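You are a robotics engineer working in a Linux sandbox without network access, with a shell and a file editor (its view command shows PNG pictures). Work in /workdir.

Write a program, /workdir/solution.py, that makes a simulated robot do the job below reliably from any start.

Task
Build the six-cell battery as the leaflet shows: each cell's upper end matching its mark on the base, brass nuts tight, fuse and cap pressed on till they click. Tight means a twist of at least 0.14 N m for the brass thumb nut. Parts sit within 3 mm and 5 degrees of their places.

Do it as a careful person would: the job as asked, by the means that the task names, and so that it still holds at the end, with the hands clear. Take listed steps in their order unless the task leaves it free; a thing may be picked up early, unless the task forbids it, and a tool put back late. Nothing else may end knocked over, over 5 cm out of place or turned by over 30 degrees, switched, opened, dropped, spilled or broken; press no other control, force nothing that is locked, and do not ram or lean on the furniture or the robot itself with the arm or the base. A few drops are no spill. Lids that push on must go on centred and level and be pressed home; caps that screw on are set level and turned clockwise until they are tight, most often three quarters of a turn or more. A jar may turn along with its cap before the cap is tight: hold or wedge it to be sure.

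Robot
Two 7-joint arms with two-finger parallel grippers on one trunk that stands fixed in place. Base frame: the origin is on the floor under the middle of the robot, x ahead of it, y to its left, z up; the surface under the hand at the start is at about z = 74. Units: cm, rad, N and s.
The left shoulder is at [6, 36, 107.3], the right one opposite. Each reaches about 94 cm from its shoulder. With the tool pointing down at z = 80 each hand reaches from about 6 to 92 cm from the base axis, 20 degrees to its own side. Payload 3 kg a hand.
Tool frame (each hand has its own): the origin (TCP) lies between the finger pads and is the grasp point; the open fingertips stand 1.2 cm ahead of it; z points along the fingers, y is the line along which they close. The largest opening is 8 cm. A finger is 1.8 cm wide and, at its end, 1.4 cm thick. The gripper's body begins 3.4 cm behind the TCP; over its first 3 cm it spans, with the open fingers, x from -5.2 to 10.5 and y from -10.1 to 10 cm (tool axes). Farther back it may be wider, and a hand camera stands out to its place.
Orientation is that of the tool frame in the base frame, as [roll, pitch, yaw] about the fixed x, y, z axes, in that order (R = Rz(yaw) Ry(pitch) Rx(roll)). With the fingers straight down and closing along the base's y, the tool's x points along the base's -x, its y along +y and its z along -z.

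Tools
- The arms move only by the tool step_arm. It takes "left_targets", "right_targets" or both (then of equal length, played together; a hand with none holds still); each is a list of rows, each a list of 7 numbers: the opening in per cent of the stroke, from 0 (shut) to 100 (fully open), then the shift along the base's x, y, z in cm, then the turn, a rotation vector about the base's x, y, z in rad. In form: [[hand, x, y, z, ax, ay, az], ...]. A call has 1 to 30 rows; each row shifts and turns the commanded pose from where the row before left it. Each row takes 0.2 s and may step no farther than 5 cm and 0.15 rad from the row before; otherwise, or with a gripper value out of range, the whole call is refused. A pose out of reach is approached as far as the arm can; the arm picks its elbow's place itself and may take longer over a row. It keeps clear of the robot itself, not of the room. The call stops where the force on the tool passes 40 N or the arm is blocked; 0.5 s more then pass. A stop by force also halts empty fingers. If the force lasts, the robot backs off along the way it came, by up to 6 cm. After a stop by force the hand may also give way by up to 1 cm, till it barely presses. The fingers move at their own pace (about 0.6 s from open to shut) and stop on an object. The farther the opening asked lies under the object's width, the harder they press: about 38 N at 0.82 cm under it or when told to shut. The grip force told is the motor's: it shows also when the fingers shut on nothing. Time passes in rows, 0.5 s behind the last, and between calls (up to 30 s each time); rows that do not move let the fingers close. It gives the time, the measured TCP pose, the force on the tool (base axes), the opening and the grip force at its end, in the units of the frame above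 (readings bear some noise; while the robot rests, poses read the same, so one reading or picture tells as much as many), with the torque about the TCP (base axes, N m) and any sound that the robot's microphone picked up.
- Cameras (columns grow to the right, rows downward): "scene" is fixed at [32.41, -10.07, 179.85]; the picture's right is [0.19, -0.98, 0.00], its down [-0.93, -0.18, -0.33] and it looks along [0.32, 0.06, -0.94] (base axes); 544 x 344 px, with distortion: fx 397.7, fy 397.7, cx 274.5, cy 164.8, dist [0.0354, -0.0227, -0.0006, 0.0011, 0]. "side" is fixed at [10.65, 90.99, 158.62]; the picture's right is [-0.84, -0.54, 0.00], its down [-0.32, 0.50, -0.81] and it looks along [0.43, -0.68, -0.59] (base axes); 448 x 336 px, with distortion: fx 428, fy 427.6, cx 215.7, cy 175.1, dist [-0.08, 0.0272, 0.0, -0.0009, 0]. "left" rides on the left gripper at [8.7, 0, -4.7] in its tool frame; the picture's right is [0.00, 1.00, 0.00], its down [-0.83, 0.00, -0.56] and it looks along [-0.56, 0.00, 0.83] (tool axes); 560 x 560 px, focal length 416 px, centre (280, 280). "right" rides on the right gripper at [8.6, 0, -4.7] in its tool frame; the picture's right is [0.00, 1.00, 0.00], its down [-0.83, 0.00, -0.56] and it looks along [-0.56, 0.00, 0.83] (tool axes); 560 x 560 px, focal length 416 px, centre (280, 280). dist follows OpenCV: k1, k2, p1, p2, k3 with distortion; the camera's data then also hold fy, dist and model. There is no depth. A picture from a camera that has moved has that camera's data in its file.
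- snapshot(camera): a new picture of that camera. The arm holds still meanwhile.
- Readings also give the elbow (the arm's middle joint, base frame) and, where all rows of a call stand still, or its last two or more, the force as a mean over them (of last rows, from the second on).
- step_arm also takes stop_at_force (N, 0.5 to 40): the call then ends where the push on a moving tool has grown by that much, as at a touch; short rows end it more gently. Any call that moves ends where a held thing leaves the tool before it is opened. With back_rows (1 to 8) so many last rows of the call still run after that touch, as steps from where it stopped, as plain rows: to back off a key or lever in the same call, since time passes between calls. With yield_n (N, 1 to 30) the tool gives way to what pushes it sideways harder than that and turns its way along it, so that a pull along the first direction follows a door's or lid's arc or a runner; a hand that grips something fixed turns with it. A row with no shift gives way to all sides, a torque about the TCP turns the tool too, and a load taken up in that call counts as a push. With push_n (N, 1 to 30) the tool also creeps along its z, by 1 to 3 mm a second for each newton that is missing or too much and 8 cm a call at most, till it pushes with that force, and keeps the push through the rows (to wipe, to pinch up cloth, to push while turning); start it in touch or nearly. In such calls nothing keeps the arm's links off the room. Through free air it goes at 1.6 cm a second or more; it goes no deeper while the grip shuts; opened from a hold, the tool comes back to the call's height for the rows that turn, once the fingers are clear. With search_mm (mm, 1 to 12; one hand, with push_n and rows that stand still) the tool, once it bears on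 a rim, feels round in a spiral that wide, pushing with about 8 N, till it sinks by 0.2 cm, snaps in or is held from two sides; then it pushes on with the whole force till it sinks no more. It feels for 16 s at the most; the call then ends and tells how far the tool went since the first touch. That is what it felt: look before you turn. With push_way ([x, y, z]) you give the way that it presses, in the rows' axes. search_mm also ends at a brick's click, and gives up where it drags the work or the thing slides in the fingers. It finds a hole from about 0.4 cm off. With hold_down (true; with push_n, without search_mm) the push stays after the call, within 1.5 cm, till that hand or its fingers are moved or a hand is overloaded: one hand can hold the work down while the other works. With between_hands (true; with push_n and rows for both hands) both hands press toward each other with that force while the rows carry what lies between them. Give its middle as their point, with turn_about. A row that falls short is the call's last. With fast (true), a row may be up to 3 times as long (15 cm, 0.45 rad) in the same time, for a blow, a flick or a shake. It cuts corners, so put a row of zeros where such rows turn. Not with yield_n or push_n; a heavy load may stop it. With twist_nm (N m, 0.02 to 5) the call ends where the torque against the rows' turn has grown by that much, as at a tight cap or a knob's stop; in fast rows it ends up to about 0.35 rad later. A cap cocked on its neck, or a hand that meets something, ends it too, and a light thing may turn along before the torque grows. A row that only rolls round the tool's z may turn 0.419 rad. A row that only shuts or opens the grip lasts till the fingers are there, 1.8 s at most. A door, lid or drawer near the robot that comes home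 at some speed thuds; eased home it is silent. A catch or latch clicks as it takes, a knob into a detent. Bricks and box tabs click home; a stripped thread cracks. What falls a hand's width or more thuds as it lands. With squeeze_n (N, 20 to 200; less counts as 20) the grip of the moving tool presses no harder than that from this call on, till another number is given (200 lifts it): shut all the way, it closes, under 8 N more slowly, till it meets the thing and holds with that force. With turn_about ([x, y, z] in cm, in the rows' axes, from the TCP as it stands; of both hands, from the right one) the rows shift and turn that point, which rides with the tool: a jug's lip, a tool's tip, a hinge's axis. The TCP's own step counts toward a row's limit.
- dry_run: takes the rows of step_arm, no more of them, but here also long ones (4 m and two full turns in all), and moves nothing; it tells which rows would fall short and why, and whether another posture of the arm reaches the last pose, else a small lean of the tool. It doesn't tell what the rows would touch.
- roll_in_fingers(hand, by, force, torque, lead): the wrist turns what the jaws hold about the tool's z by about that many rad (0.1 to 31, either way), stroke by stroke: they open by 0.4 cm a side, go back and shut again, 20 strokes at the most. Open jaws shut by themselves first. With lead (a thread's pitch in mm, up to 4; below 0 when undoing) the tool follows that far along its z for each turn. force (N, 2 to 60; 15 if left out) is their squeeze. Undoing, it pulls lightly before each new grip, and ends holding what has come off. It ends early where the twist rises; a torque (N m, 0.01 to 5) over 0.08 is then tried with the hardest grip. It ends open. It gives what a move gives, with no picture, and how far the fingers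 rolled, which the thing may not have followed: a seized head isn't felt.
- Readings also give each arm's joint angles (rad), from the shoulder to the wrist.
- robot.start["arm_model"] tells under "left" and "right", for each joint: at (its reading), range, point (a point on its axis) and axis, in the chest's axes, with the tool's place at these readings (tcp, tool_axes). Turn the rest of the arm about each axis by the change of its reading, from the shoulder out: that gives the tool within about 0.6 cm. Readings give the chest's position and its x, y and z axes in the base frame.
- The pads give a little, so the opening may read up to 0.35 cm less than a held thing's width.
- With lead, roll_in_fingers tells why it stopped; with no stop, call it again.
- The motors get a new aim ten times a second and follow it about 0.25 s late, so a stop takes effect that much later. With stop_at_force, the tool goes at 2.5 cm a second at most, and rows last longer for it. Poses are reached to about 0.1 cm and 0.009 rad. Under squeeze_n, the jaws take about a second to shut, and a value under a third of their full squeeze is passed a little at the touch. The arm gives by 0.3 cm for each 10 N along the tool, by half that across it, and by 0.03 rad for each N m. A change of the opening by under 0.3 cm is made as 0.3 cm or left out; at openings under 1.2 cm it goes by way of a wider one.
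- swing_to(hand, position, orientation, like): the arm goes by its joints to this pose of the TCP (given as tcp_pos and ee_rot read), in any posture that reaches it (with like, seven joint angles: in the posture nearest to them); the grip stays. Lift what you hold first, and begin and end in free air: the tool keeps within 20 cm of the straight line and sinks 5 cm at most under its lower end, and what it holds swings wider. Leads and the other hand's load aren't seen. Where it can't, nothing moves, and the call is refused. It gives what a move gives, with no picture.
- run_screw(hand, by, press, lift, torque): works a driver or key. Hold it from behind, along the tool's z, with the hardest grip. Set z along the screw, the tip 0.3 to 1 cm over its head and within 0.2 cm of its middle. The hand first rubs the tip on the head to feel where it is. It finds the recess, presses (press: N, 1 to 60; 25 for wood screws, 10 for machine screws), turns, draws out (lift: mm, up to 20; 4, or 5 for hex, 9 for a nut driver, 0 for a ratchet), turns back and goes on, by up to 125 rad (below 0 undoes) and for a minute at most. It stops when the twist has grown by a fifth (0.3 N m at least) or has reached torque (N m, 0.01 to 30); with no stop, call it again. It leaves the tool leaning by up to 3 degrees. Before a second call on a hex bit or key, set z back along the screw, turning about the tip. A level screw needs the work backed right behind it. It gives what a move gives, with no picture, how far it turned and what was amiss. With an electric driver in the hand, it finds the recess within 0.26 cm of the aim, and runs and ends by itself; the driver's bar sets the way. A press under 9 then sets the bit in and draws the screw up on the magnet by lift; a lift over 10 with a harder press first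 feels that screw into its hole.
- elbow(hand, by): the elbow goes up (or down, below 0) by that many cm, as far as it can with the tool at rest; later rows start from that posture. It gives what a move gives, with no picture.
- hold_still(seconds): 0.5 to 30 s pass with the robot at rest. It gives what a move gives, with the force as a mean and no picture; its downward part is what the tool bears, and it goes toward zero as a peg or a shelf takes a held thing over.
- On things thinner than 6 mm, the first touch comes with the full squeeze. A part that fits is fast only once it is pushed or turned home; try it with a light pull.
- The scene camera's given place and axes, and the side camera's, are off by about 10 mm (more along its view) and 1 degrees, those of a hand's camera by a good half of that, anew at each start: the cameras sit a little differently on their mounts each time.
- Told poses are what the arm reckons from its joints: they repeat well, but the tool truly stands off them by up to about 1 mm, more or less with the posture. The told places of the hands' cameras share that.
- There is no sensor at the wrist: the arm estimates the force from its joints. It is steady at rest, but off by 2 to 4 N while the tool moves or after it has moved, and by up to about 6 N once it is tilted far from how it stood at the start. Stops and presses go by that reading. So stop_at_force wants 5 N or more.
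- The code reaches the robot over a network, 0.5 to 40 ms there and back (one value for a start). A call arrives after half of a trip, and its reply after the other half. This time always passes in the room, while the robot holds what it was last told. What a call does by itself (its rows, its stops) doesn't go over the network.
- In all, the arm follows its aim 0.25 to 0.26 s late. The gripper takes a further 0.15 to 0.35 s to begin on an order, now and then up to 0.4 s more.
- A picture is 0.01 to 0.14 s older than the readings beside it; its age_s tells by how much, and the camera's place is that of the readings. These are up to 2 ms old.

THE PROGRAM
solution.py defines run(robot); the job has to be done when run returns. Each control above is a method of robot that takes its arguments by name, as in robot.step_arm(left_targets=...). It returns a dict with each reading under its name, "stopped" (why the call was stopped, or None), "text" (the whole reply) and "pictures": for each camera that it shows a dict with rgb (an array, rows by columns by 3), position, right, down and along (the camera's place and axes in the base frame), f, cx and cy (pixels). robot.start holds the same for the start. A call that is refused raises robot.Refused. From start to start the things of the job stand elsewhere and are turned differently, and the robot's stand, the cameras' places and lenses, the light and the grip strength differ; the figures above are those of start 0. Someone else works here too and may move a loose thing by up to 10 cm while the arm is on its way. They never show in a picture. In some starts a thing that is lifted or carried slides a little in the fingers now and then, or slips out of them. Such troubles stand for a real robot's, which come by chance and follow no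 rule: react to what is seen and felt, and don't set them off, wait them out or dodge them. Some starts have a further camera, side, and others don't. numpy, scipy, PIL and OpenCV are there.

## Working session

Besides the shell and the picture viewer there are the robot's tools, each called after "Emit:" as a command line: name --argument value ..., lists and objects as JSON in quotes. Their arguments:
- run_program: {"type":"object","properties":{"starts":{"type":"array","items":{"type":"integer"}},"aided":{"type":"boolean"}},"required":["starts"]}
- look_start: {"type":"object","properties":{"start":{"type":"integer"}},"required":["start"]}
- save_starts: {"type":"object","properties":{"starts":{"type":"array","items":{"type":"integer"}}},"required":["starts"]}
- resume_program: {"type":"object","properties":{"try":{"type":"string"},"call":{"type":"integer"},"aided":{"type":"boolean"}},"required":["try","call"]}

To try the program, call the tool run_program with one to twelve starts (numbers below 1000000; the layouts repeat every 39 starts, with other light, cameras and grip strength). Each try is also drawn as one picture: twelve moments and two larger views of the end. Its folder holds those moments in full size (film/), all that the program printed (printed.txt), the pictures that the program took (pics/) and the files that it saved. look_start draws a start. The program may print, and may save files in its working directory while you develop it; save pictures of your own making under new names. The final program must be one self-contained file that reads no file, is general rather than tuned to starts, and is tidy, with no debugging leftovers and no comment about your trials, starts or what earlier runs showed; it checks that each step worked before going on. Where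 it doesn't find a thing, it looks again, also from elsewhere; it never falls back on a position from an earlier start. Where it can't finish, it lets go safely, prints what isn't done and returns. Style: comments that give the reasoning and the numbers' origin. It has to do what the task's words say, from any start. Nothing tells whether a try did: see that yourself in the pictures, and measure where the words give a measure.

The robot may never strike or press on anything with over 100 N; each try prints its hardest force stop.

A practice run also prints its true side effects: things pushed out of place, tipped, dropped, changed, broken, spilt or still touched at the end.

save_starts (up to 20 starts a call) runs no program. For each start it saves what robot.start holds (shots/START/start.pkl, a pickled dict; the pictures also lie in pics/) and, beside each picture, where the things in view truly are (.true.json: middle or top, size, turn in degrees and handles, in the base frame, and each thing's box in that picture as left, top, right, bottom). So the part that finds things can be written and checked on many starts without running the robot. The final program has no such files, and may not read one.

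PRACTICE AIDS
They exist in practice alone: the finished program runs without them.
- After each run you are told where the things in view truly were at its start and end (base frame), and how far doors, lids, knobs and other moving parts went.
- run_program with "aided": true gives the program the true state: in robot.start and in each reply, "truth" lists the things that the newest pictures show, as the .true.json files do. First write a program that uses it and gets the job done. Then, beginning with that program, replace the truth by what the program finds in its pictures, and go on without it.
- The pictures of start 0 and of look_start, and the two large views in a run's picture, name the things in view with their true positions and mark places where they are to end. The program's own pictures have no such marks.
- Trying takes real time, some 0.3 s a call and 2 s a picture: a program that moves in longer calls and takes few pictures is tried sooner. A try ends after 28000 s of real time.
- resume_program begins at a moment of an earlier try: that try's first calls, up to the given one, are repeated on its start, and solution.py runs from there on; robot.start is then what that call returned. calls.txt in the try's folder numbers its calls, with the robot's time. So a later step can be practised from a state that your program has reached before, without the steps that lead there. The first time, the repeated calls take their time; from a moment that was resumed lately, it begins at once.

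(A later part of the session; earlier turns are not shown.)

```bash
cd /workdir && wc -l src/*.py && ls
```

```text
    76 src/_dbg.py
    83 src/a_geometry.py
   327 src/b_vision.py
   126 src/c_parts.py
   198 src/d_find.py
    96 src/e_room.py
   254 src/f_arm.py
   390 src/g_plan.py
   312 src/h_job.py
   368 src/i_build.py
    12 src/z_run.py
  2242 total
build.py
dev.py
ds.py
exp
lg
lib0.py
ls_
mont.py
old
pics
runs
shots
slips.py
sm
solution.py
src
start0
t1.py
t2.py
t3.py
t4.py
t5.py
t6.py
t7.py
tab.py
tbuilt.py
tfind.py
tfuse.py
tgrey.py
tl.py
tleaf.py
tlying.py
tlying2.py
tmp
tplan.py
troom.py
trouble.py
tview.py
why.py
zstat.py
```

```bash
cd /workdir && cat src/h_job.py
```

```text
# ---------------------------------------------------------------------------
# Handling: looking, taking, setting down
# ---------------------------------------------------------------------------

# The left camera's places (x, y) and the tool's lean for looking the bench over; the right
# ones are mirrored. From 42 cm up, they show every place from several sides.
SURVEY = [(36, 32, 14), (36, 18, 14), (36, 4, 14), (46, 4, -18), (46, 18, -18), (46, 32, -18),
          (62, 32, -18), (62, 18, -18), (62, 4, -18)]
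# Each further survey looks from a little elsewhere: a shift, and a turn.
ELSEWHERE = [((0, 0, 0), 0), ((4, 6, -4), -20), ((-2, -5, -6), 15), ((6, 10, 2), 30)]


def camera_at(place, yaw, pitch):
    axes = tool_axes(yaw, lean_toward(yaw, pitch))
    return pose(place - axes @ CAMERA[:3, 3], axes)


def rough_base(views):
    """The base's pose, give or take a half turn, from views whose cameras are not yet calibrated.

    The cover and the leaflet's pictures are of its colour, so its shape is fitted, to one view at a time."""
    found = []
    for guess, _ in proposals(BASE, views, 3):
        fits = [confirm(BASE, [view], at_height(guess, TABLE), [1, 1, 1, 0.01, 0.01, 0.1], (1.5, 1, 0.5, 0.25, 0.1))
                for view in best_views(BASE, views, guess)]
        if fits:
            where = max(fits, key=lambda fit: fit[1])[0]
            found.append((level((*where[:2, 3], TABLE), yaw_of(where)), np.mean([score for _, score in fits])))
    log('ROUGH', [(w[:2, 3], round(s, 2)) for w, s in found])  #DBG
    if not found:
        raise Trouble('the base was not found')
    return max(found, key=lambda fit: fit[1])[0]


def marks_agree(views, base):
    """Whether the marks on the base read as the leaflet has them: red for plus, black for minus."""
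    area = block_points((-0.75, 0.75), (MARK_Y - 0.3, MARK_Y + 0.3), (1, 1), 0.15)
    for x, kind in zip(CELL_X, MARKS):
        points = apply(base, area + (x, 0, 0))
        colours = np.hstack([view.colours(view.project(points)[None])[:, view.sees(points)] for view in views])
        if not colours.size or (likeness(colours, 'red').sum() > likeness(colours, 'black').sum()) != (kind is PLUS):
            return False
    return True


class Handling:
    def __init__(self, robot):
        self.rig = Rig(robot)
        self.arms = [Arm(self.rig, side) for side in ('left', 'right')]
        self.arms[1].other, self.arms[0].other = self.arms
        self.bench = Bench(self.arms)
        self.surveys, self.done = 0, 0

    def go(self, arm, target):
        """Up, across and down to the target, or to the lowest place over it that is 1.5 cm clear."""
        arm.other.park()
        relief = self.bench.relief(arm.load)
        heights = np.maximum(relief.wide, relief.clutter)
        points = np.vstack([HAND, finger_points(arm.opening)])
        if arm.load:
            points = np.vstack([points, apply(arm.held, arm.load.kind.surface[::10])])

        def lack(tool):
            return max(1.5 - headroom(heights, apply(tool, points)), 0)

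        target = shifted(target, lack(target) * EZ)
        if distance(arm.aim[:2, 3], target[:2, 3]) > 15 and arm.load is not self.bench.battery:
            # On a long way, keep over a standing cell's height: one may have been moved.
            heights = np.maximum(heights, 7.6)
        for top in np.arange(min(arm.aim[2, 3], target[2, 3]), 112, 1.0):
            up, over = (at_height(end, max(end[2, 3], top)) for end in (arm.aim, target))
            if not any(lack(tool) > 0.05 for tool in [up, *arm.path(up, over, 1.5)]):
                break
        # A row's pause at each corner keeps the arm from cutting it.
        corners = [corner for corner, end in ((up, arm.aim), (over, target)) if corner[2, 3] > end[2, 3] + 0.01] * 2
        arm.move(*sorted(corners, key=lambda corner: corner is over), target)

    def views_from(self, arm, tool, spread):
        """Two views, from spread cm to both sides of a tool pose, the nearer one first."""
        places = [tool @ pose((0, y, 0)) for y in (-spread, spread)]
        views = []
        for place in sorted(places, key=lambda place: distance(place[:3, 3], arm.aim[:3, 3])):
            # At the end of its reach the arm looks from a little nearer.
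            inward = unit((arm.shoulder - place[:3, 3]) * (1, 1, 0))
            self.go(arm, shifted(place, inward * max(1.5 - arm.reach_left(place), 0)))
            views.append(arm.look())
        return views

    def calibrate(self, arm, views, base):
        """Learn the error of a camera's mount from views all round the base."""
        camera = arm.camera

        def fitted(guess, views):
            camera.mount = np.eye(4)
            # The mount's shift and its turn nearly make up for each other, so the fit settles slowly.
            where, share = fit(BASE.shape, views, guess, [1, 1, 0.002, 0.003, 0.003, 0.1],
                               (1.5, 1, *(0.5, 0.25, 0.1, 0.05) * 3), with_mount=True)
            return where, share * painted_share(BASE, views, where)

        middle = base[:3, 3] + 3 * EZ
        # Turning the wrist shows the mount's error across the tool, leaning it the error along it.
        stands = [(0, 26), (-24, 30), (14, 34), (-12, 24), (-30, 26), (0, 36), (-34, 34)]
        close = []
        for k, wrist in enumerate((-145, -100, -50, 0, 50, 100, 145)[::arm.sign]):
            for pitch, span in stands[k % 3:] + stands[:k % 3]:
                tool = camera_at(middle, arm.bearing(middle) + (wrist - 45 * arm.sign) * DEG, pitch * DEG)
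                tool = shifted(tool, -span * (tool @ CAMERA)[:3, 2])
                hand = apply(tool, np.vstack([HAND, TIP * EZ]))
                # The room isn't mapped yet, so the hand stays high and well short of the leaflets.
                if arm.might_reach(tool) and hand[:, 2].min() > 89 and np.all(hand[:, 0] < 58 + hand[:, 2] / 4):
                    arm.move(tool)
                    close.append(arm.look())
                    break
        arm.park()
        views = close + best_views(BASE, [view for view in views if view.camera is camera], base)
        guess = max((base, base @ level((0, 0, 0), np.pi)), key=lambda guess: fitted(guess, views)[1])
        where, score = fitted(guess, views)
        worst = min(painted_share(BASE, [view], where) for view in close)
        log('CAL', arm.side, len(close), round(score, 2), round(worst, 2), difference(np.eye(4), camera.mount), marks_agree(views, where))  #DBG
        if score < BASE.floor or worst < 0.4 or not marks_agree(views, where):
            raise Trouble('the base did not look the same from all sides')
        camera.calibrated = True

    def find_battery(self, views):
        """Find the base with all that is on it so far, and tell its ends apart."""
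        before = self.bench.battery
        found = search(BUILT[self.done], views, 1, [], [before.pose] if before else [])
        if not found:
            raise Trouble('the base was not found')
        # Once parts hide its marks, it is taken to point the way it did.
        ends = [level((*found[0].middle[:2], TABLE), yaw_of(found[0].pose) + flip) for flip in (0, np.pi)]
        ends = [end for end in ends if (end[:3, 0] @ before.pose[:3, 0] > 0 if self.done else marks_agree(views, end))]
        if not ends:
            raise Trouble('the marks on the base could not be read')
        self.bench.battery = found[0]
        self.bench.battery.pose = ends[0]

    def missing(self, kind):
        """How many parts of a kind are neither on the battery, nor in a hand, nor seen on the bench."""
        parts = [*self.bench.loose, *[arm.load for arm in self.arms if arm.load]]
        return sum(step.kind is kind for step in STEPS[self.done:]) - sum(part.kind is kind for part in parts)

    def survey(self, placed=()):
        """Look the whole bench over. placed are parts that may be on the battery, as steps."""
        shift, yaw = ELSEWHERE[self.surveys % len(ELSEWHERE)]
        self.surveys += 1
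        views, bench = [], self.bench
        for arm in self.arms[::-1]:
            arm.park()
        for arm in self.arms:
            own = []
            if not arm.load and arm.opening < STROKE:
                arm.grip(STROKE)
            for x, y, pitch in SURVEY:
                arm.swing(camera_at(np.add((x, y, 116), shift) * (1, arm.sign, 1), arm.sign * yaw * DEG, pitch * DEG))
                own.append(arm.look())
            arm.park()
            if not arm.camera.calibrated:
                arm.camera.white = table_colour([view.rgb for view in own])
            views += own
        for arm in self.arms:
            if not arm.camera.calibrated:
                self.calibrate(arm, views, rough_base(views))
        log('SURVEYED')  #DBG
        self.find_battery(views)
        known = [bench.battery, *[Part(step.kind, step.place(bench.battery.pose, step.seat)) for step in placed]]
        before, bench.loose = bench.loose, []

        def find(kind, **how):
            decoys = [part for part in bench.decoys if part.kind is kind]
            bench.loose += search(kind, views, self.missing(kind), known + bench.loose + decoys, **how)

        for kind in KIT:
            find(kind, last_seen=[part.pose for part in before if part.kind is kind])
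        # What is not found upright may have toppled, or been taken for a decoy by mistake.
        for kind in (*CELLS, *SMALL):
            find(kind, lie=kind.lies()[1])
        bench.decoys = [part for part in bench.decoys if not self.missing(part.kind)]
        bench.room = Room(views, known + bench.loose)
        report(self)  #DBG

    def inspect(self, arm, grasp):
        """Measure a part from close by."""
        part, kind, hidden_by = grasp.part, grasp.part.kind, self.bench.hiding(grasp.part)
        arm.opening = max(grasp.opening, 6)
        views = self.views_from(arm, grasp.tool @ pose((0, 0, -9)), 4)
        where, score = match(kind, views, part.pose, 0.6, hidden_by)
        if kind in SMALL and score > PRESENT:
            where = likeliest_lie(kind, views, where, hidden_by)
        score = confirm(kind, views, where, [0.01] * 6, (0.07,), hidden_by)[1]
        log('INSPECT', kind.name, round(score, 2), where[:3, 3], round(tilt_of(where) / DEG), difference(part.pose, where))  #DBG
        if score < 1.25 * kind.floor:
            self.bench.loose.remove(part)
            self.bench.decoys.append(part)
            raise Trouble(f'the {kind.name} is not where it seemed to be')
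        # The camera looks at a slant, so an error in height is one in place too; a shelf's height is exact.
        frame = kind.rest_frame(where)
        shelf = TABLE + min(SHELVES[:2], key=lambda shelf: abs(TABLE + shelf - frame[2, 3]))
        part.square = tilt_of(frame) < 7 * DEG and frame[2, 3] < shelf + 0.3
        if kind in SMALL and part.square:
            where = kind.flat(where, shelf)
            where = fit(kind.shape, views, where, [0.3, 0.3, 1e-3, 1e-4, 1e-4, 0.05 if kind.alike else 1e-3],
                        (0.3, 0.15, 0.07), hidden_by, kind.rest_frame(where))[0]
        part.pose, part.inspected = kind.over_table(where), True

    def take(self, arm, grasp):
        part = grasp.part
        before = grasp.tool @ pose((0, 0, -3))
        arm.opening = grasp.opening
        self.go(arm, before)
        if not arm.move(before, stop_at_force=8):
            raise self.bench.setback(grasp, f'the hand did not get to the {part.kind.name}')
        # One more look, from so near that little can change before the fingers shut.
        view, hidden_by = arm.look(), self.bench.hiding(part)
        where, score = confirm(part.kind, [view], part.pose, [0.2, 0.2, 0.003, 0.001, 0.001, 0.01],
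                               (0.2, 0.1, 0.05), hidden_by, level(part.middle, 0))
        if view.sees(part.points, hidden_by).mean() < 0.3:
            where, score = part.pose, 1.0
        log('TAKE', arm.side, part.kind.name, round(score, 2), 'cost', round(grasp.cost, 1), 'lean', round(lean_of(grasp.tool) / DEG), grasp.square, difference(part.pose, where))  #DBG
        if score < PRESENT:
            raise self.bench.setback(grasp, f'the {part.kind.name} is no longer where it was')
        tool = shifted(grasp.tool, apply(where, part.kind.middle) - part.middle)
        if not arm.move(tool, pace=1, stop_at_force=7):
            if distance(arm.pose[:3, 3], tool[:3, 3]) > 0.35:
                arm.move(before)
                raise self.bench.setback(grasp, f'the fingers met something beside the {part.kind.name}')
            arm.move(arm.aim @ pose((0, 0, -0.1)))
        as_it_lay = inverse(arm.pose) @ where
        width = arm.grip(0, squeeze_n=200)
        log('GRIP', width, grasp.width)  #DBG
        # Held by two edges, a part reads wider; the pads give by up to 0.35.
        if not max(grasp.width - 0.5, 0.25) < width < grasp.width + 0.8:
            arm.grip(grasp.opening)
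            arm.move(before)
            raise self.bench.setback(grasp, f'the fingers did not get hold of the {part.kind.name}')
        # The jaws centre the part between them; along them it stays where it was.
        off = apply(as_it_lay, part.kind.middle) - apply(grasp.held, part.kind.middle)
        arm.load, arm.held = part, shifted(grasp.held, off * (1, 0, 1) * grasp.square)
        part.square &= grasp.square
        if part is not self.bench.battery:
            self.bench.loose.remove(part)
            # Slowly, until a cell is out of its rack.
            arm.move(shifted(arm.aim, 3.5 * EZ), pace=1.2)
            self.measure_load(arm, as_it_lay)

    def measure_load(self, arm, *other_guesses):
        """See how the part sits in the fingers. Gives the view, with the part hiding what is behind it."""
        view, kind = arm.look(past_load=False), arm.load.kind
        pads = view.tool @ pose((0, 0, 0.6))
        # A cell or the fuse may be partly in its hole.
        hidden_by = self.bench.battery.solids(-0.06) if kind in (*CELLS, FUSE) else ()

        def fitted(held, spread, frame=pads):
            where, merit = confirm(kind, [view], view.tool @ held, spread, (0.3, 0.15, 0.07, 0.04), hidden_by, frame)
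            return inverse(view.tool) @ where, merit

        held, score = arm.held, 0.0
        if kind in SMALL and arm.load.square:
            # One view tells a small part's distance and lean poorly. They are known better from
            # how it was taken, so at first it is only thought to have slid down.
            up = (view.tool @ arm.held)[:3, 2]
            across = unit(np.cross(pads[:3, 1], up))
            frame = pose(pads[:3, 3], np.column_stack([across, np.cross(up, across), up]))
            spread = [0.03 if kind is FUSE else 0.002, 0.05, 0.2, 0.001, 0.001, 0.02 if kind.alike else 0.001]
            held, score = max((fitted(arm.held @ pose(-slide * EZ), spread, frame) for slide in (0, 0.4)),
                              key=lambda fit: fit[1])
            score *= 1.5
        # Between flat pads a part can slide along them and swing about the line of closing.
        slid = [pose((x, 0, 0.6 + z), turn(swing * EY)) @ pose((0, 0, -0.6)) @ arm.held
                for swing in (0, 0.12, -0.12, 0.3, -0.3, 0.6, -0.6) for x, z in ((0, 0), (0, 0.5), (0.5, 0), (-0.5, 0))]
        k = -1  #DBG
        for k, guess in enumerate([slid[0], *other_guesses, *slid[1:]]):
            if score > PLAIN:
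                break
            askew = 0.1 if 0 < k <= len(other_guesses) else 0.01
            found, merit = fitted(guess, [0.3, 0.1, 0.3, askew, 0.1, askew])
            # A small box looks much the same after a swing, so a swing has to earn its place.
            merit *= 1 - 0.6 * min(np.linalg.norm(difference(arm.held, found)[3:]), 0.6) * (k > len(other_guesses))
            if merit > score:
                held, score, arm.load.square = found, merit, False
        change = inverse(arm.held @ pose(kind.middle)) @ held @ pose(kind.middle)  #DBG
        log('HELD', kind.name, round(score, 2), k, difference(np.eye(4), change))  #DBG
        if score < PRESENT:
            raise Trouble(f'the {kind.name} could not be made out in the fingers')
        arm.held = held
        view.solids += Part(kind, view.tool @ held).solids()
        return view

    def let_go(self, arm):
        if arm.load:
            arm.load = None
            arm.grip(arm.width + 1.3)
        arm.move(shifted(arm.aim, 3 * EZ), pace=1.5)

    def set_down(self, arm, tool):
        part = arm.load
        self.go(arm, tool)
        if part is not self.bench.battery:
            # It may have slid on the way. Then the tool stops that much higher; a swing needs a new plan.
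            before = arm.held
            self.measure_load(arm)
            if part.kind in CELLS and np.linalg.norm(difference(before, arm.held)[3:]) > 5 * DEG:
                return
            low = [apply(tool @ held, part.kind.corners)[:, 2].min() for held in (before, arm.held)]
            tool = shifted(tool, max(low[0] - low[1], 0) * EZ)
        arm.move(shifted(tool, 0.05 * EZ), pace=0.5, stop_at_force=6)
        part.pose = part.kind.flat(arm.pose @ arm.held, TABLE)
        part.inspected = False
        log('DOWN', part.kind.name, part.pose[:3, 3], round(yaw_of(part.pose) / DEG))  #DBG
        if part is not self.bench.battery:
            self.bench.loose.append(part)
        self.let_go(arm)
```

```bash
cd /workdir && cat src/i_build.py
```

```text
# ---------------------------------------------------------------------------
# Building the battery
# ---------------------------------------------------------------------------

# The posts' thread moves a nut by this much for each turn; a stroke uses most of the wrist's range.
PITCH, NUT_STROKE = 0.08, 300 * DEG
# The TCP over a nut's underside, so that the fingertips keep 2 mm off the cover, and the opening round it.
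NUT_GRIP, NUT_OPENING = 1.4 * EZ, 3.0
# The task asks for 0.14 N m; half as much again allows for the robot's estimate of it.
TIGHT = 0.22
# Where a part is aimed when it didn't go in: off by most of the 1 mm that the chamfers catch, and
# first across the line of closing, which is the way that the camera looks and measures worst.
# Each row is for one hold: a part that is set down and taken afresh is known best.
AIMS = [[(0, 0), (0.09, 0), (-0.09, 0)], [(0, 0), (0, 0.09), (0, -0.09)], [(0, 0), (0.18, 0), (-0.18, 0)]]


class Job(Handling):
    def __init__(self, robot):
        super().__init__(robot)
        # Whether the bench has to be looked over, and whether this step's part has been let go in its place.
        self.stale, self.released = True, False
        self.tight, self.misses = False, 0

    def locate(self, views, hidden_by=(), firm=False):
        """Measure the battery. Once the cover is on, it is the top that matters, not the base.

        firm takes its height and level as known, which leaves less doubt about its place."""
        battery = self.bench.battery
        covered = any(step.kind is COVER for step in STEPS[:self.done])
        shape = [prism for prism in battery.kind.shape if prism.high > 8.9 or not covered]
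        hidden_by = [*hidden_by, *self.bench.hiding(battery)]
        guess = level((*battery.pose[:2, 3], TABLE), yaw_of(battery.pose))
        spread = np.array([1, 1, 0.002, 1e-4, 1e-4, 0.1] if firm else [1, 1, 0.5, 0.015, 0.015, 0.1])
        where, score = guess, 0.0
        for reaches in ((0.6, 0.3, 0.15, 0.07, 0.05), (1.8, 1.2, 0.6, 0.3, 0.15, 0.07, 0.05)):
            found = confirm(battery.kind, views, guess, spread * reaches[0], reaches, hidden_by,
                            guess @ pose((0, 0, 9 * covered)), shape)
            where, score = max((where, score), found, key=lambda fit: fit[1])
            if score > 2 * PRESENT:
                break
        log('LOCATE', len(views), round(score, 2), round(score, 2), where[:3, 3], difference(battery.pose, where))  #DBG
        if score < PRESENT:
            raise Trouble('the battery is no longer where it was')
        battery.pose = where

    def height_of(self, step, where):
        """How high the higher foot of a part stands over the base's underside."""
        return apply(inverse(self.bench.battery.pose), step.feet(where))[:, 2].max()

    def put_on(self, arm, step):
        """Put the part in the hand in its place. False if that can't be done as it is held."""
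        battery = self.bench.battery
        for aim in AIMS[self.misses % len(AIMS)]:
            # A small part that was not taken squarely from a flat top can't be measured well enough.
            put = (arm.load.square or step.kind not in SMALL) and self.bench.best_put(arm, step)
            log('PUT', arm.side, step.kind.name, aim, put)  #DBG
            if not put:
                return False
            spin, release = put

            def tool_at(z):
                tool = step.place(battery.pose, z, spin) @ inverse(arm.held)
                return shifted(tool, aim[0] * np.cross(tool[:3, 1], EZ) + aim[1] * tool[:3, 1])

            over = max(step.mouth, POST_TOP) + 1.0
            views = self.views_from(arm, tool_at(over) @ pose((0, 0, -2.5)), 6)
            self.locate(views, firm=step.kind in SMALL)
            self.go(arm, tool_at(over))
            self.measure_load(arm)
            arm.move(tool_at(over))
            if not arm.move(tool_at(step.mouth + 0.45), pace=1, stop_at_force=8):
                continue
            # Part and battery are now in one picture, so the camera's errors are the same for both.
            self.locate([*views, self.measure_load(arm)], firm=step.kind in SMALL)
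            arm.settle(tool_at(step.mouth + 0.45), step.feet(arm.held))
            log('AT', apply(inverse(battery.pose), step.feet(arm.pose @ arm.held)).ravel())  #DBG
            # The arm gives by 0.03 cm for each newton, so it is aimed that much past the seat.
            last = release if release > step.seat else step.seat - 0.03 * step.force - 0.1
            first = step.mouth - 2 * step.bite if step.kind.long else last
            self.rig.heard = ''
            arm.move(shifted(arm.aim, (first - step.mouth - 0.45) * EZ), pace=0.2, stop_at_force=step.force)
            # A strip that has missed a post swings in the fingers with hardly any force, so look.
            self.measure_load(arm)
            height = self.height_of(step, arm.pose @ arm.held)
            log('IN', round(height, 2), 'snap' in self.rig.heard)  #DBG
            if height < step.mouth - step.bite or 'snap' in self.rig.heard:
                if step.kind.long:
                    now = self.height_of(step, arm.aim @ arm.held)
                    arm.move(shifted(arm.aim, (last - now) * EZ), pace=0.5, stop_at_force=step.force)
                    log('DOWN TO', round(self.height_of(step, arm.pose @ arm.held), 2))  #DBG
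                self.released = True
                if step.kind is NUT:
                    # Of the 0.5 cm down to the cover, half is enough to have it safely on the thread.
                    arm.load = None
                    self.run_down(arm, self.stroke(arm, (arm.pose @ arm.held)[:3, 3], NUT_STROKE)[0], 0.2)
                self.let_go(arm)
                return True
            arm.move(shifted(arm.aim, 1.5 * EZ), pace=0.5)
        self.misses += 1
        return False

    def over_battery(self, step, z, arm=None, yaws=(0, 1, 2, 3), x=None):
        """The handiest arm and upright tool pose at a height over a step's place, clear of the posts."""
        battery, relief = self.bench.battery.pose, self.bench.relief()
        options = []
        for other, k in itertools.product(self.arms, yaws):
            place = apply(battery, (step.x if x is None else x, 0, z))
            tool = pose(place, tool_axes(yaw_of(battery) + k * np.pi / 2))
            if other.might_reach(tool) and headroom(relief.wide, apply(tool, HAND)) > 0.1:
                turn_to = abs(other.wrist_turn(tool) - other.wrist_turn(other.aim))
                options.append((strain(other, tool) + 0.1 * turn_to + other.parked, other, tool))
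        if not options:
            raise Trouble(f'no hand can get over the {step.kind.name}')
        return min(options, key=lambda option: option[0])[1:]

    def seen_on(self, step):
        """The pose in which this step's part is seen on the battery, or None."""
        battery, kind = self.bench.battery, step.kind
        arm, tool = self.over_battery(step, max(step.seat, 5) + 9.5, yaws=(1, 3) if kind in (FUSE, CAP) else (0, 2))
        arm.opening = STROKE
        views = self.views_from(arm, tool, 6)
        self.locate(views, Part(kind, step.place(battery.pose, step.seat)).solids(), kind in (FUSE, CAP))
        hidden_by = [prism.solid(battery.pose, -0.06) for prism in battery.kind.shape]
        best = None, 0.0
        for z in np.arange(step.seat, step.mouth + 0.1, 0.4):
            guess = step.place(battery.pose, z)
            where, share = fit(kind.shape, views, guess, [0.1, 0.1, 0.3, 0.02, 0.05, 0.02 if kind.alike else 0.001],
                               (0.25, 0.12, 0.06), hidden_by, guess @ inverse(step.upright))
            # The battery is full of edges, so here the paint counts in full.
            best = max(best, (where, share * painted_share(kind, views, where, hidden_by)), key=lambda fit: fit[1])
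            if best[1] > 1.9 * kind.floor:
                break
        log('SEEN', kind.name, round(best[1], 2), best[0] is not None and apply(inverse(battery.pose), step.feet(best[0])).ravel())  #DBG
        return best[0] if best[1] > 0.6 * kind.floor else None

    def press(self, step, where, force):
        """Push a part home with the shut fingertips, a strip at its higher end."""
        feet = apply(inverse(self.bench.battery.pose), step.feet(where))
        x = 4 * np.sign(feet[feet[:, 2].argmax(), 0]) if step.kind.long else step.x
        x = FUSE_X if step.kind is BOARD and x > 0 else x
        top = max(prism.high for prism in step.shape if np.abs(prism.points[:, 0] - x).min() < 1.1)
        arm, tool = self.over_battery(step, top + TIP, yaws=(1, 3) if step.kind in (FUSE, CAP) else (0, 2), x=x)
        above = shifted(tool, (feet[:, 2].max() - step.seat + 0.8) * EZ)
        arm.opening = 0
        self.go(arm, above)
        arm.move(above, stop_at_force=8)
        arm.move(shifted(tool, -(0.03 * force + 0.1) * EZ), pace=0.2, stop_at_force=force)
        log('PRESSED', force, round(arm.pose[2, 3] - tool[2, 3], 2), 'snap' in self.rig.heard)  #DBG
        arm.move(above)

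    def check(self, step):
        """Whether this step's part is in its place, after pressing it home if need be."""
        for force in (20, 28, 34, None):
            where = self.seen_on(step)
            if where is None:
                return False
            over = self.height_of(step, where) - step.seat
            over -= QUICK * (step.kind is NUT)  #DBG
            # A nut is tightened later, and the next strip pushes the link strip down.
            seated = over < {NUT: 0.42, LINK: 2.0}.get(step.kind, 0.22)
            if seated and (step.kind not in (FUSE, CAP) or 'snap' in self.rig.heard or force is None):
                return True
            if force and step.kind is NUT:
                self.screw_down(step, 0.25)
            elif force:
                self.press(step, where, force)
        raise Failure(f'the {step.kind.name} stays {over:.1f} cm over its seat')

    def see_nut(self, arm, guess):
        """The nut between the open fingers: the middle of its underside."""
        view = arm.look()
        where, score = confirm(NUT, [view], pose(guess), [0.2, 0.2, 0.1, 0.003, 0.003, 0.001], (0.25, 0.12, 0.05, 0.03))
        log('NUT', round(score, 2), apply(inverse(self.bench.battery.pose), where[:3, 3]))  #DBG
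        if score < 0.7 * PRESENT:
            raise Trouble('the nut is not where it was')
        # One view tells the height poorly, but the nut can't be under its seat.
        return np.maximum(where[:3, 3], (-np.inf, -np.inf, self.bench.battery.pose[2, 3] + NUT_SEAT))

    def grip_nut(self, arm, nut, angle, squeeze):
        """Shut the fingers on the nut, with the wrist turned back for a stroke of that angle."""
        arm.move(pose(nut + NUT_GRIP, arm.aim[:3, :3]))
        arm.move(pose(nut + NUT_GRIP, arm.upright(nut, angle / 2)))
        arm.grip(0, squeeze_n=squeeze)

    def stroke(self, arm, nut, angle, pace=0.41, twist=0.3):
        """Turn the nut in the fingers clockwise and open them.

        Gives where the nut is then, and whether the twist stopped the stroke."""
        # 4 N from above make the thread catch. A row that only rolls the tool may turn 0.419 rad.
        arm.move(shifted(arm.aim, -0.12 * EZ))
        count = int(angle / pace) + 1
        before = arm.pose  #DBG
        free = arm.follow([arm.aim @ level((0, 0, 0), angle * (k + 1) / count) for k in range(count)], twist_nm=twist)
        log('STROKE', round(angle, 2), free, round(wrap(yaw_of(before) - yaw_of(arm.pose)), 2), arm.reading('gripper_force'))  #DBG
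        arm.grip(NUT_OPENING)
        return self.see_nut(arm, nut - PITCH * angle / (2 * np.pi) * EZ), not free

    def run_down(self, arm, nut, depth):
        """Screw the nut between the open fingers so much further down its post.

        The lightest grip slips on a seated nut before the battery turns along."""
        count = int(depth / PITCH * 2 * np.pi / NUT_STROKE + 0.9)
        for _ in range(count):
            if QUICK: break  #DBG
            angle = min(depth / PITCH * 2 * np.pi / count, NUT_STROKE)
            self.grip_nut(arm, nut, angle, 20)
            nut, _ = self.stroke(arm, nut, angle)
        return nut

    def reach_for_nut(self, step):
        """Bring open fingers round a nut on its post. Gives the arm, the nut's place and its gap over the cover."""
        where = self.seen_on(step)
        if where is None:
            raise Trouble('a nut was not seen on its post')
        arm, _ = self.over_battery(step, step.seat + 1.4)
        tool = pose(where[:3, 3] + NUT_GRIP, arm.upright(where[:3, 3], 0))
        arm.opening = NUT_OPENING
        self.go(arm, tool)
        arm.move(tool, pace=1, stop_at_force=8)
        return arm, self.see_nut(arm, where[:3, 3]), self.height_of(step, where) - step.seat

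    def screw_down(self, step, gap):
        """Screw a nut down till about that gap is left under it."""
        arm, nut, now = self.reach_for_nut(step)
        self.run_down(arm, nut, now - gap)
        self.let_go(arm)

    def tighten(self, step):
        """Seat a nut, then turn it with the hardest grip till the twist has stopped the wrist twice.

        The strokes are short, as the battery may turn along from some 0.25 N m on. A weak grip
        slips at about that twist, so a nut that stays seated through all rounds is tight as well."""
        arm, nut, gap = self.reach_for_nut(step)
        nut, stops = self.run_down(arm, nut, gap + PITCH / 4), 0
        for _ in range(6):
            self.grip_nut(arm, nut, 0, 200)
            nut, stopped = self.stroke(arm, nut, 0.7, 0.14, TIGHT)
            truth(self, 'nut')  #DBG
            stops += stopped
            if stops == 2:
                break
            if not stopped:
                nut = self.run_down(arm, nut, 0.8 * PITCH)
        self.let_go(arm)
        where = self.seen_on(step)
        if where is None or self.height_of(step, where) > step.seat + 0.12:
            raise Trouble('a nut did not come down on the cover')

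    def tighten_nuts(self):
        """The stack rests on the cells, 2 cm inside the posts, so one nut alone would lever its far
        end up. Hence neither is tightened before the other is nearly down, and the first one again."""
        first, second = [step for step in STEPS if step.kind is NUT]
        if QUICK: self.tight = True; return True  #DBG
        self.screw_down(second, PITCH / 2)
        for step in (first, second, first):
            self.tighten(step)
        self.tight = True
        return True

    def fetch(self, step, parts):
        """One move toward having one of the parts in a hand."""
        pick = self.bench.next_pick(step, parts)
        if not pick:
            raise Trouble(f'there is no way to take the {parts[0].kind.name}')
        _, arm, grasp = pick
        log('PICK', round(pick[0], 2), arm.side, grasp.part.kind.name)  #DBG
        if grasp.part.inspected:
            self.take(arm, grasp)
        else:
            self.inspect(arm, grasp)

    def set_aside(self, arm, step):
        spot = self.bench.staging_spot(arm, step)
        if not spot:
            raise Trouble(f'there is no room to set the {arm.load.kind.name} down')
        log('STAGE', round(spot[0], 2))  #DBG
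        self.set_down(arm, spot[1])

    def holder(self):
        return next((arm for arm in self.arms if arm.load), None)

    def place_base(self):
        """One move toward having the base where both hands can work on it. True when it is."""
        if RESUME: return True  #DBG
        site = self.bench.better_site()
        if site and not site[1].part.inspected:
            self.inspect(*site[:2])
            return False
        if site:
            arm, grasp, tool = site
            self.take(arm, grasp)
            try:
                self.set_down(arm, tool)
            finally:
                self.stale = True
        return True

    def clear_site(self):
        """One move toward having no part so near the base that the battery would hem it in."""
        if RESUME: return True  #DBG
        if self.holder():
            self.set_aside(self.holder(), None)
            return False
        parts = [part for part in self.bench.hemmed_in() if self.bench.any_pick(part, self.bench.relief(part))]
        if parts:
            self.fetch(None, parts)
        return not parts

    def advance(self):
        """One move toward the next step's part being in its place. True when it is."""
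        step, arm = STEPS[self.done], self.holder()
        if self.released:
            if not self.check(step):
                self.released = False
                raise Trouble(f'the {step.kind.name} did not stay in its place')
            self.done, self.released, self.misses = self.done + 1, False, 0
            self.bench.battery.kind = BUILT[self.done]
            truth(self, step.kind.name)  #DBG
            return True
        if not arm:
            parts = [part for part in self.bench.loose if part.kind is step.kind]
            if not parts:
                raise Trouble(f'the {step.kind.name} was not found')
            # A toppled one comes first, before the battery grows and hems it in.
            self.fetch(step, [part for part in parts if toppled(part.pose)] or parts)
        elif arm.load.kind is not step.kind or not self.put_on(arm, step):
            self.set_aside(arm, step)
        return False

    def persist(self, move):
        """Repeat a move until it says that it is done, looking the bench over after any trouble."""
        troubles = []
        for _ in range(40):
            checkpoint(self)  #DBG
            try:
                if self.stale:
                    self.survey(STEPS[self.done:][:self.released])
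                    self.stale = False
                for arm in self.arms:
                    arm.straighten()
                if move():
                    return
            except (Trouble, self.rig.robot.Refused) as trouble:
                log('TROUBLE', trouble)  #DBG
                truth(self, 'all')  #DBG
                self.stale = True
                troubles.append(str(trouble))
                if len(troubles) > 7:
                    break
        raise Failure(troubles[-1] if troubles else 'the moves led nowhere')

    def build(self):
        self.persist(self.place_base)
        self.persist(self.clear_site)
        for step in STEPS[self.done:]:
            if step.kind is FUSE and not self.tight:
                self.persist(self.tighten_nuts)
            self.persist(self.advance)

    def withdraw(self):
        """Set down whatever a hand still holds, and take both hands well clear."""
        for arm in sorted(self.arms, key=lambda arm: arm.parked):
            try:
                if arm.load:
                    self.set_aside(arm, None)
            except (Trouble, self.rig.robot.Refused) as trouble:
                print(f'While setting down: {trouble}.')
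            arm.park()
```

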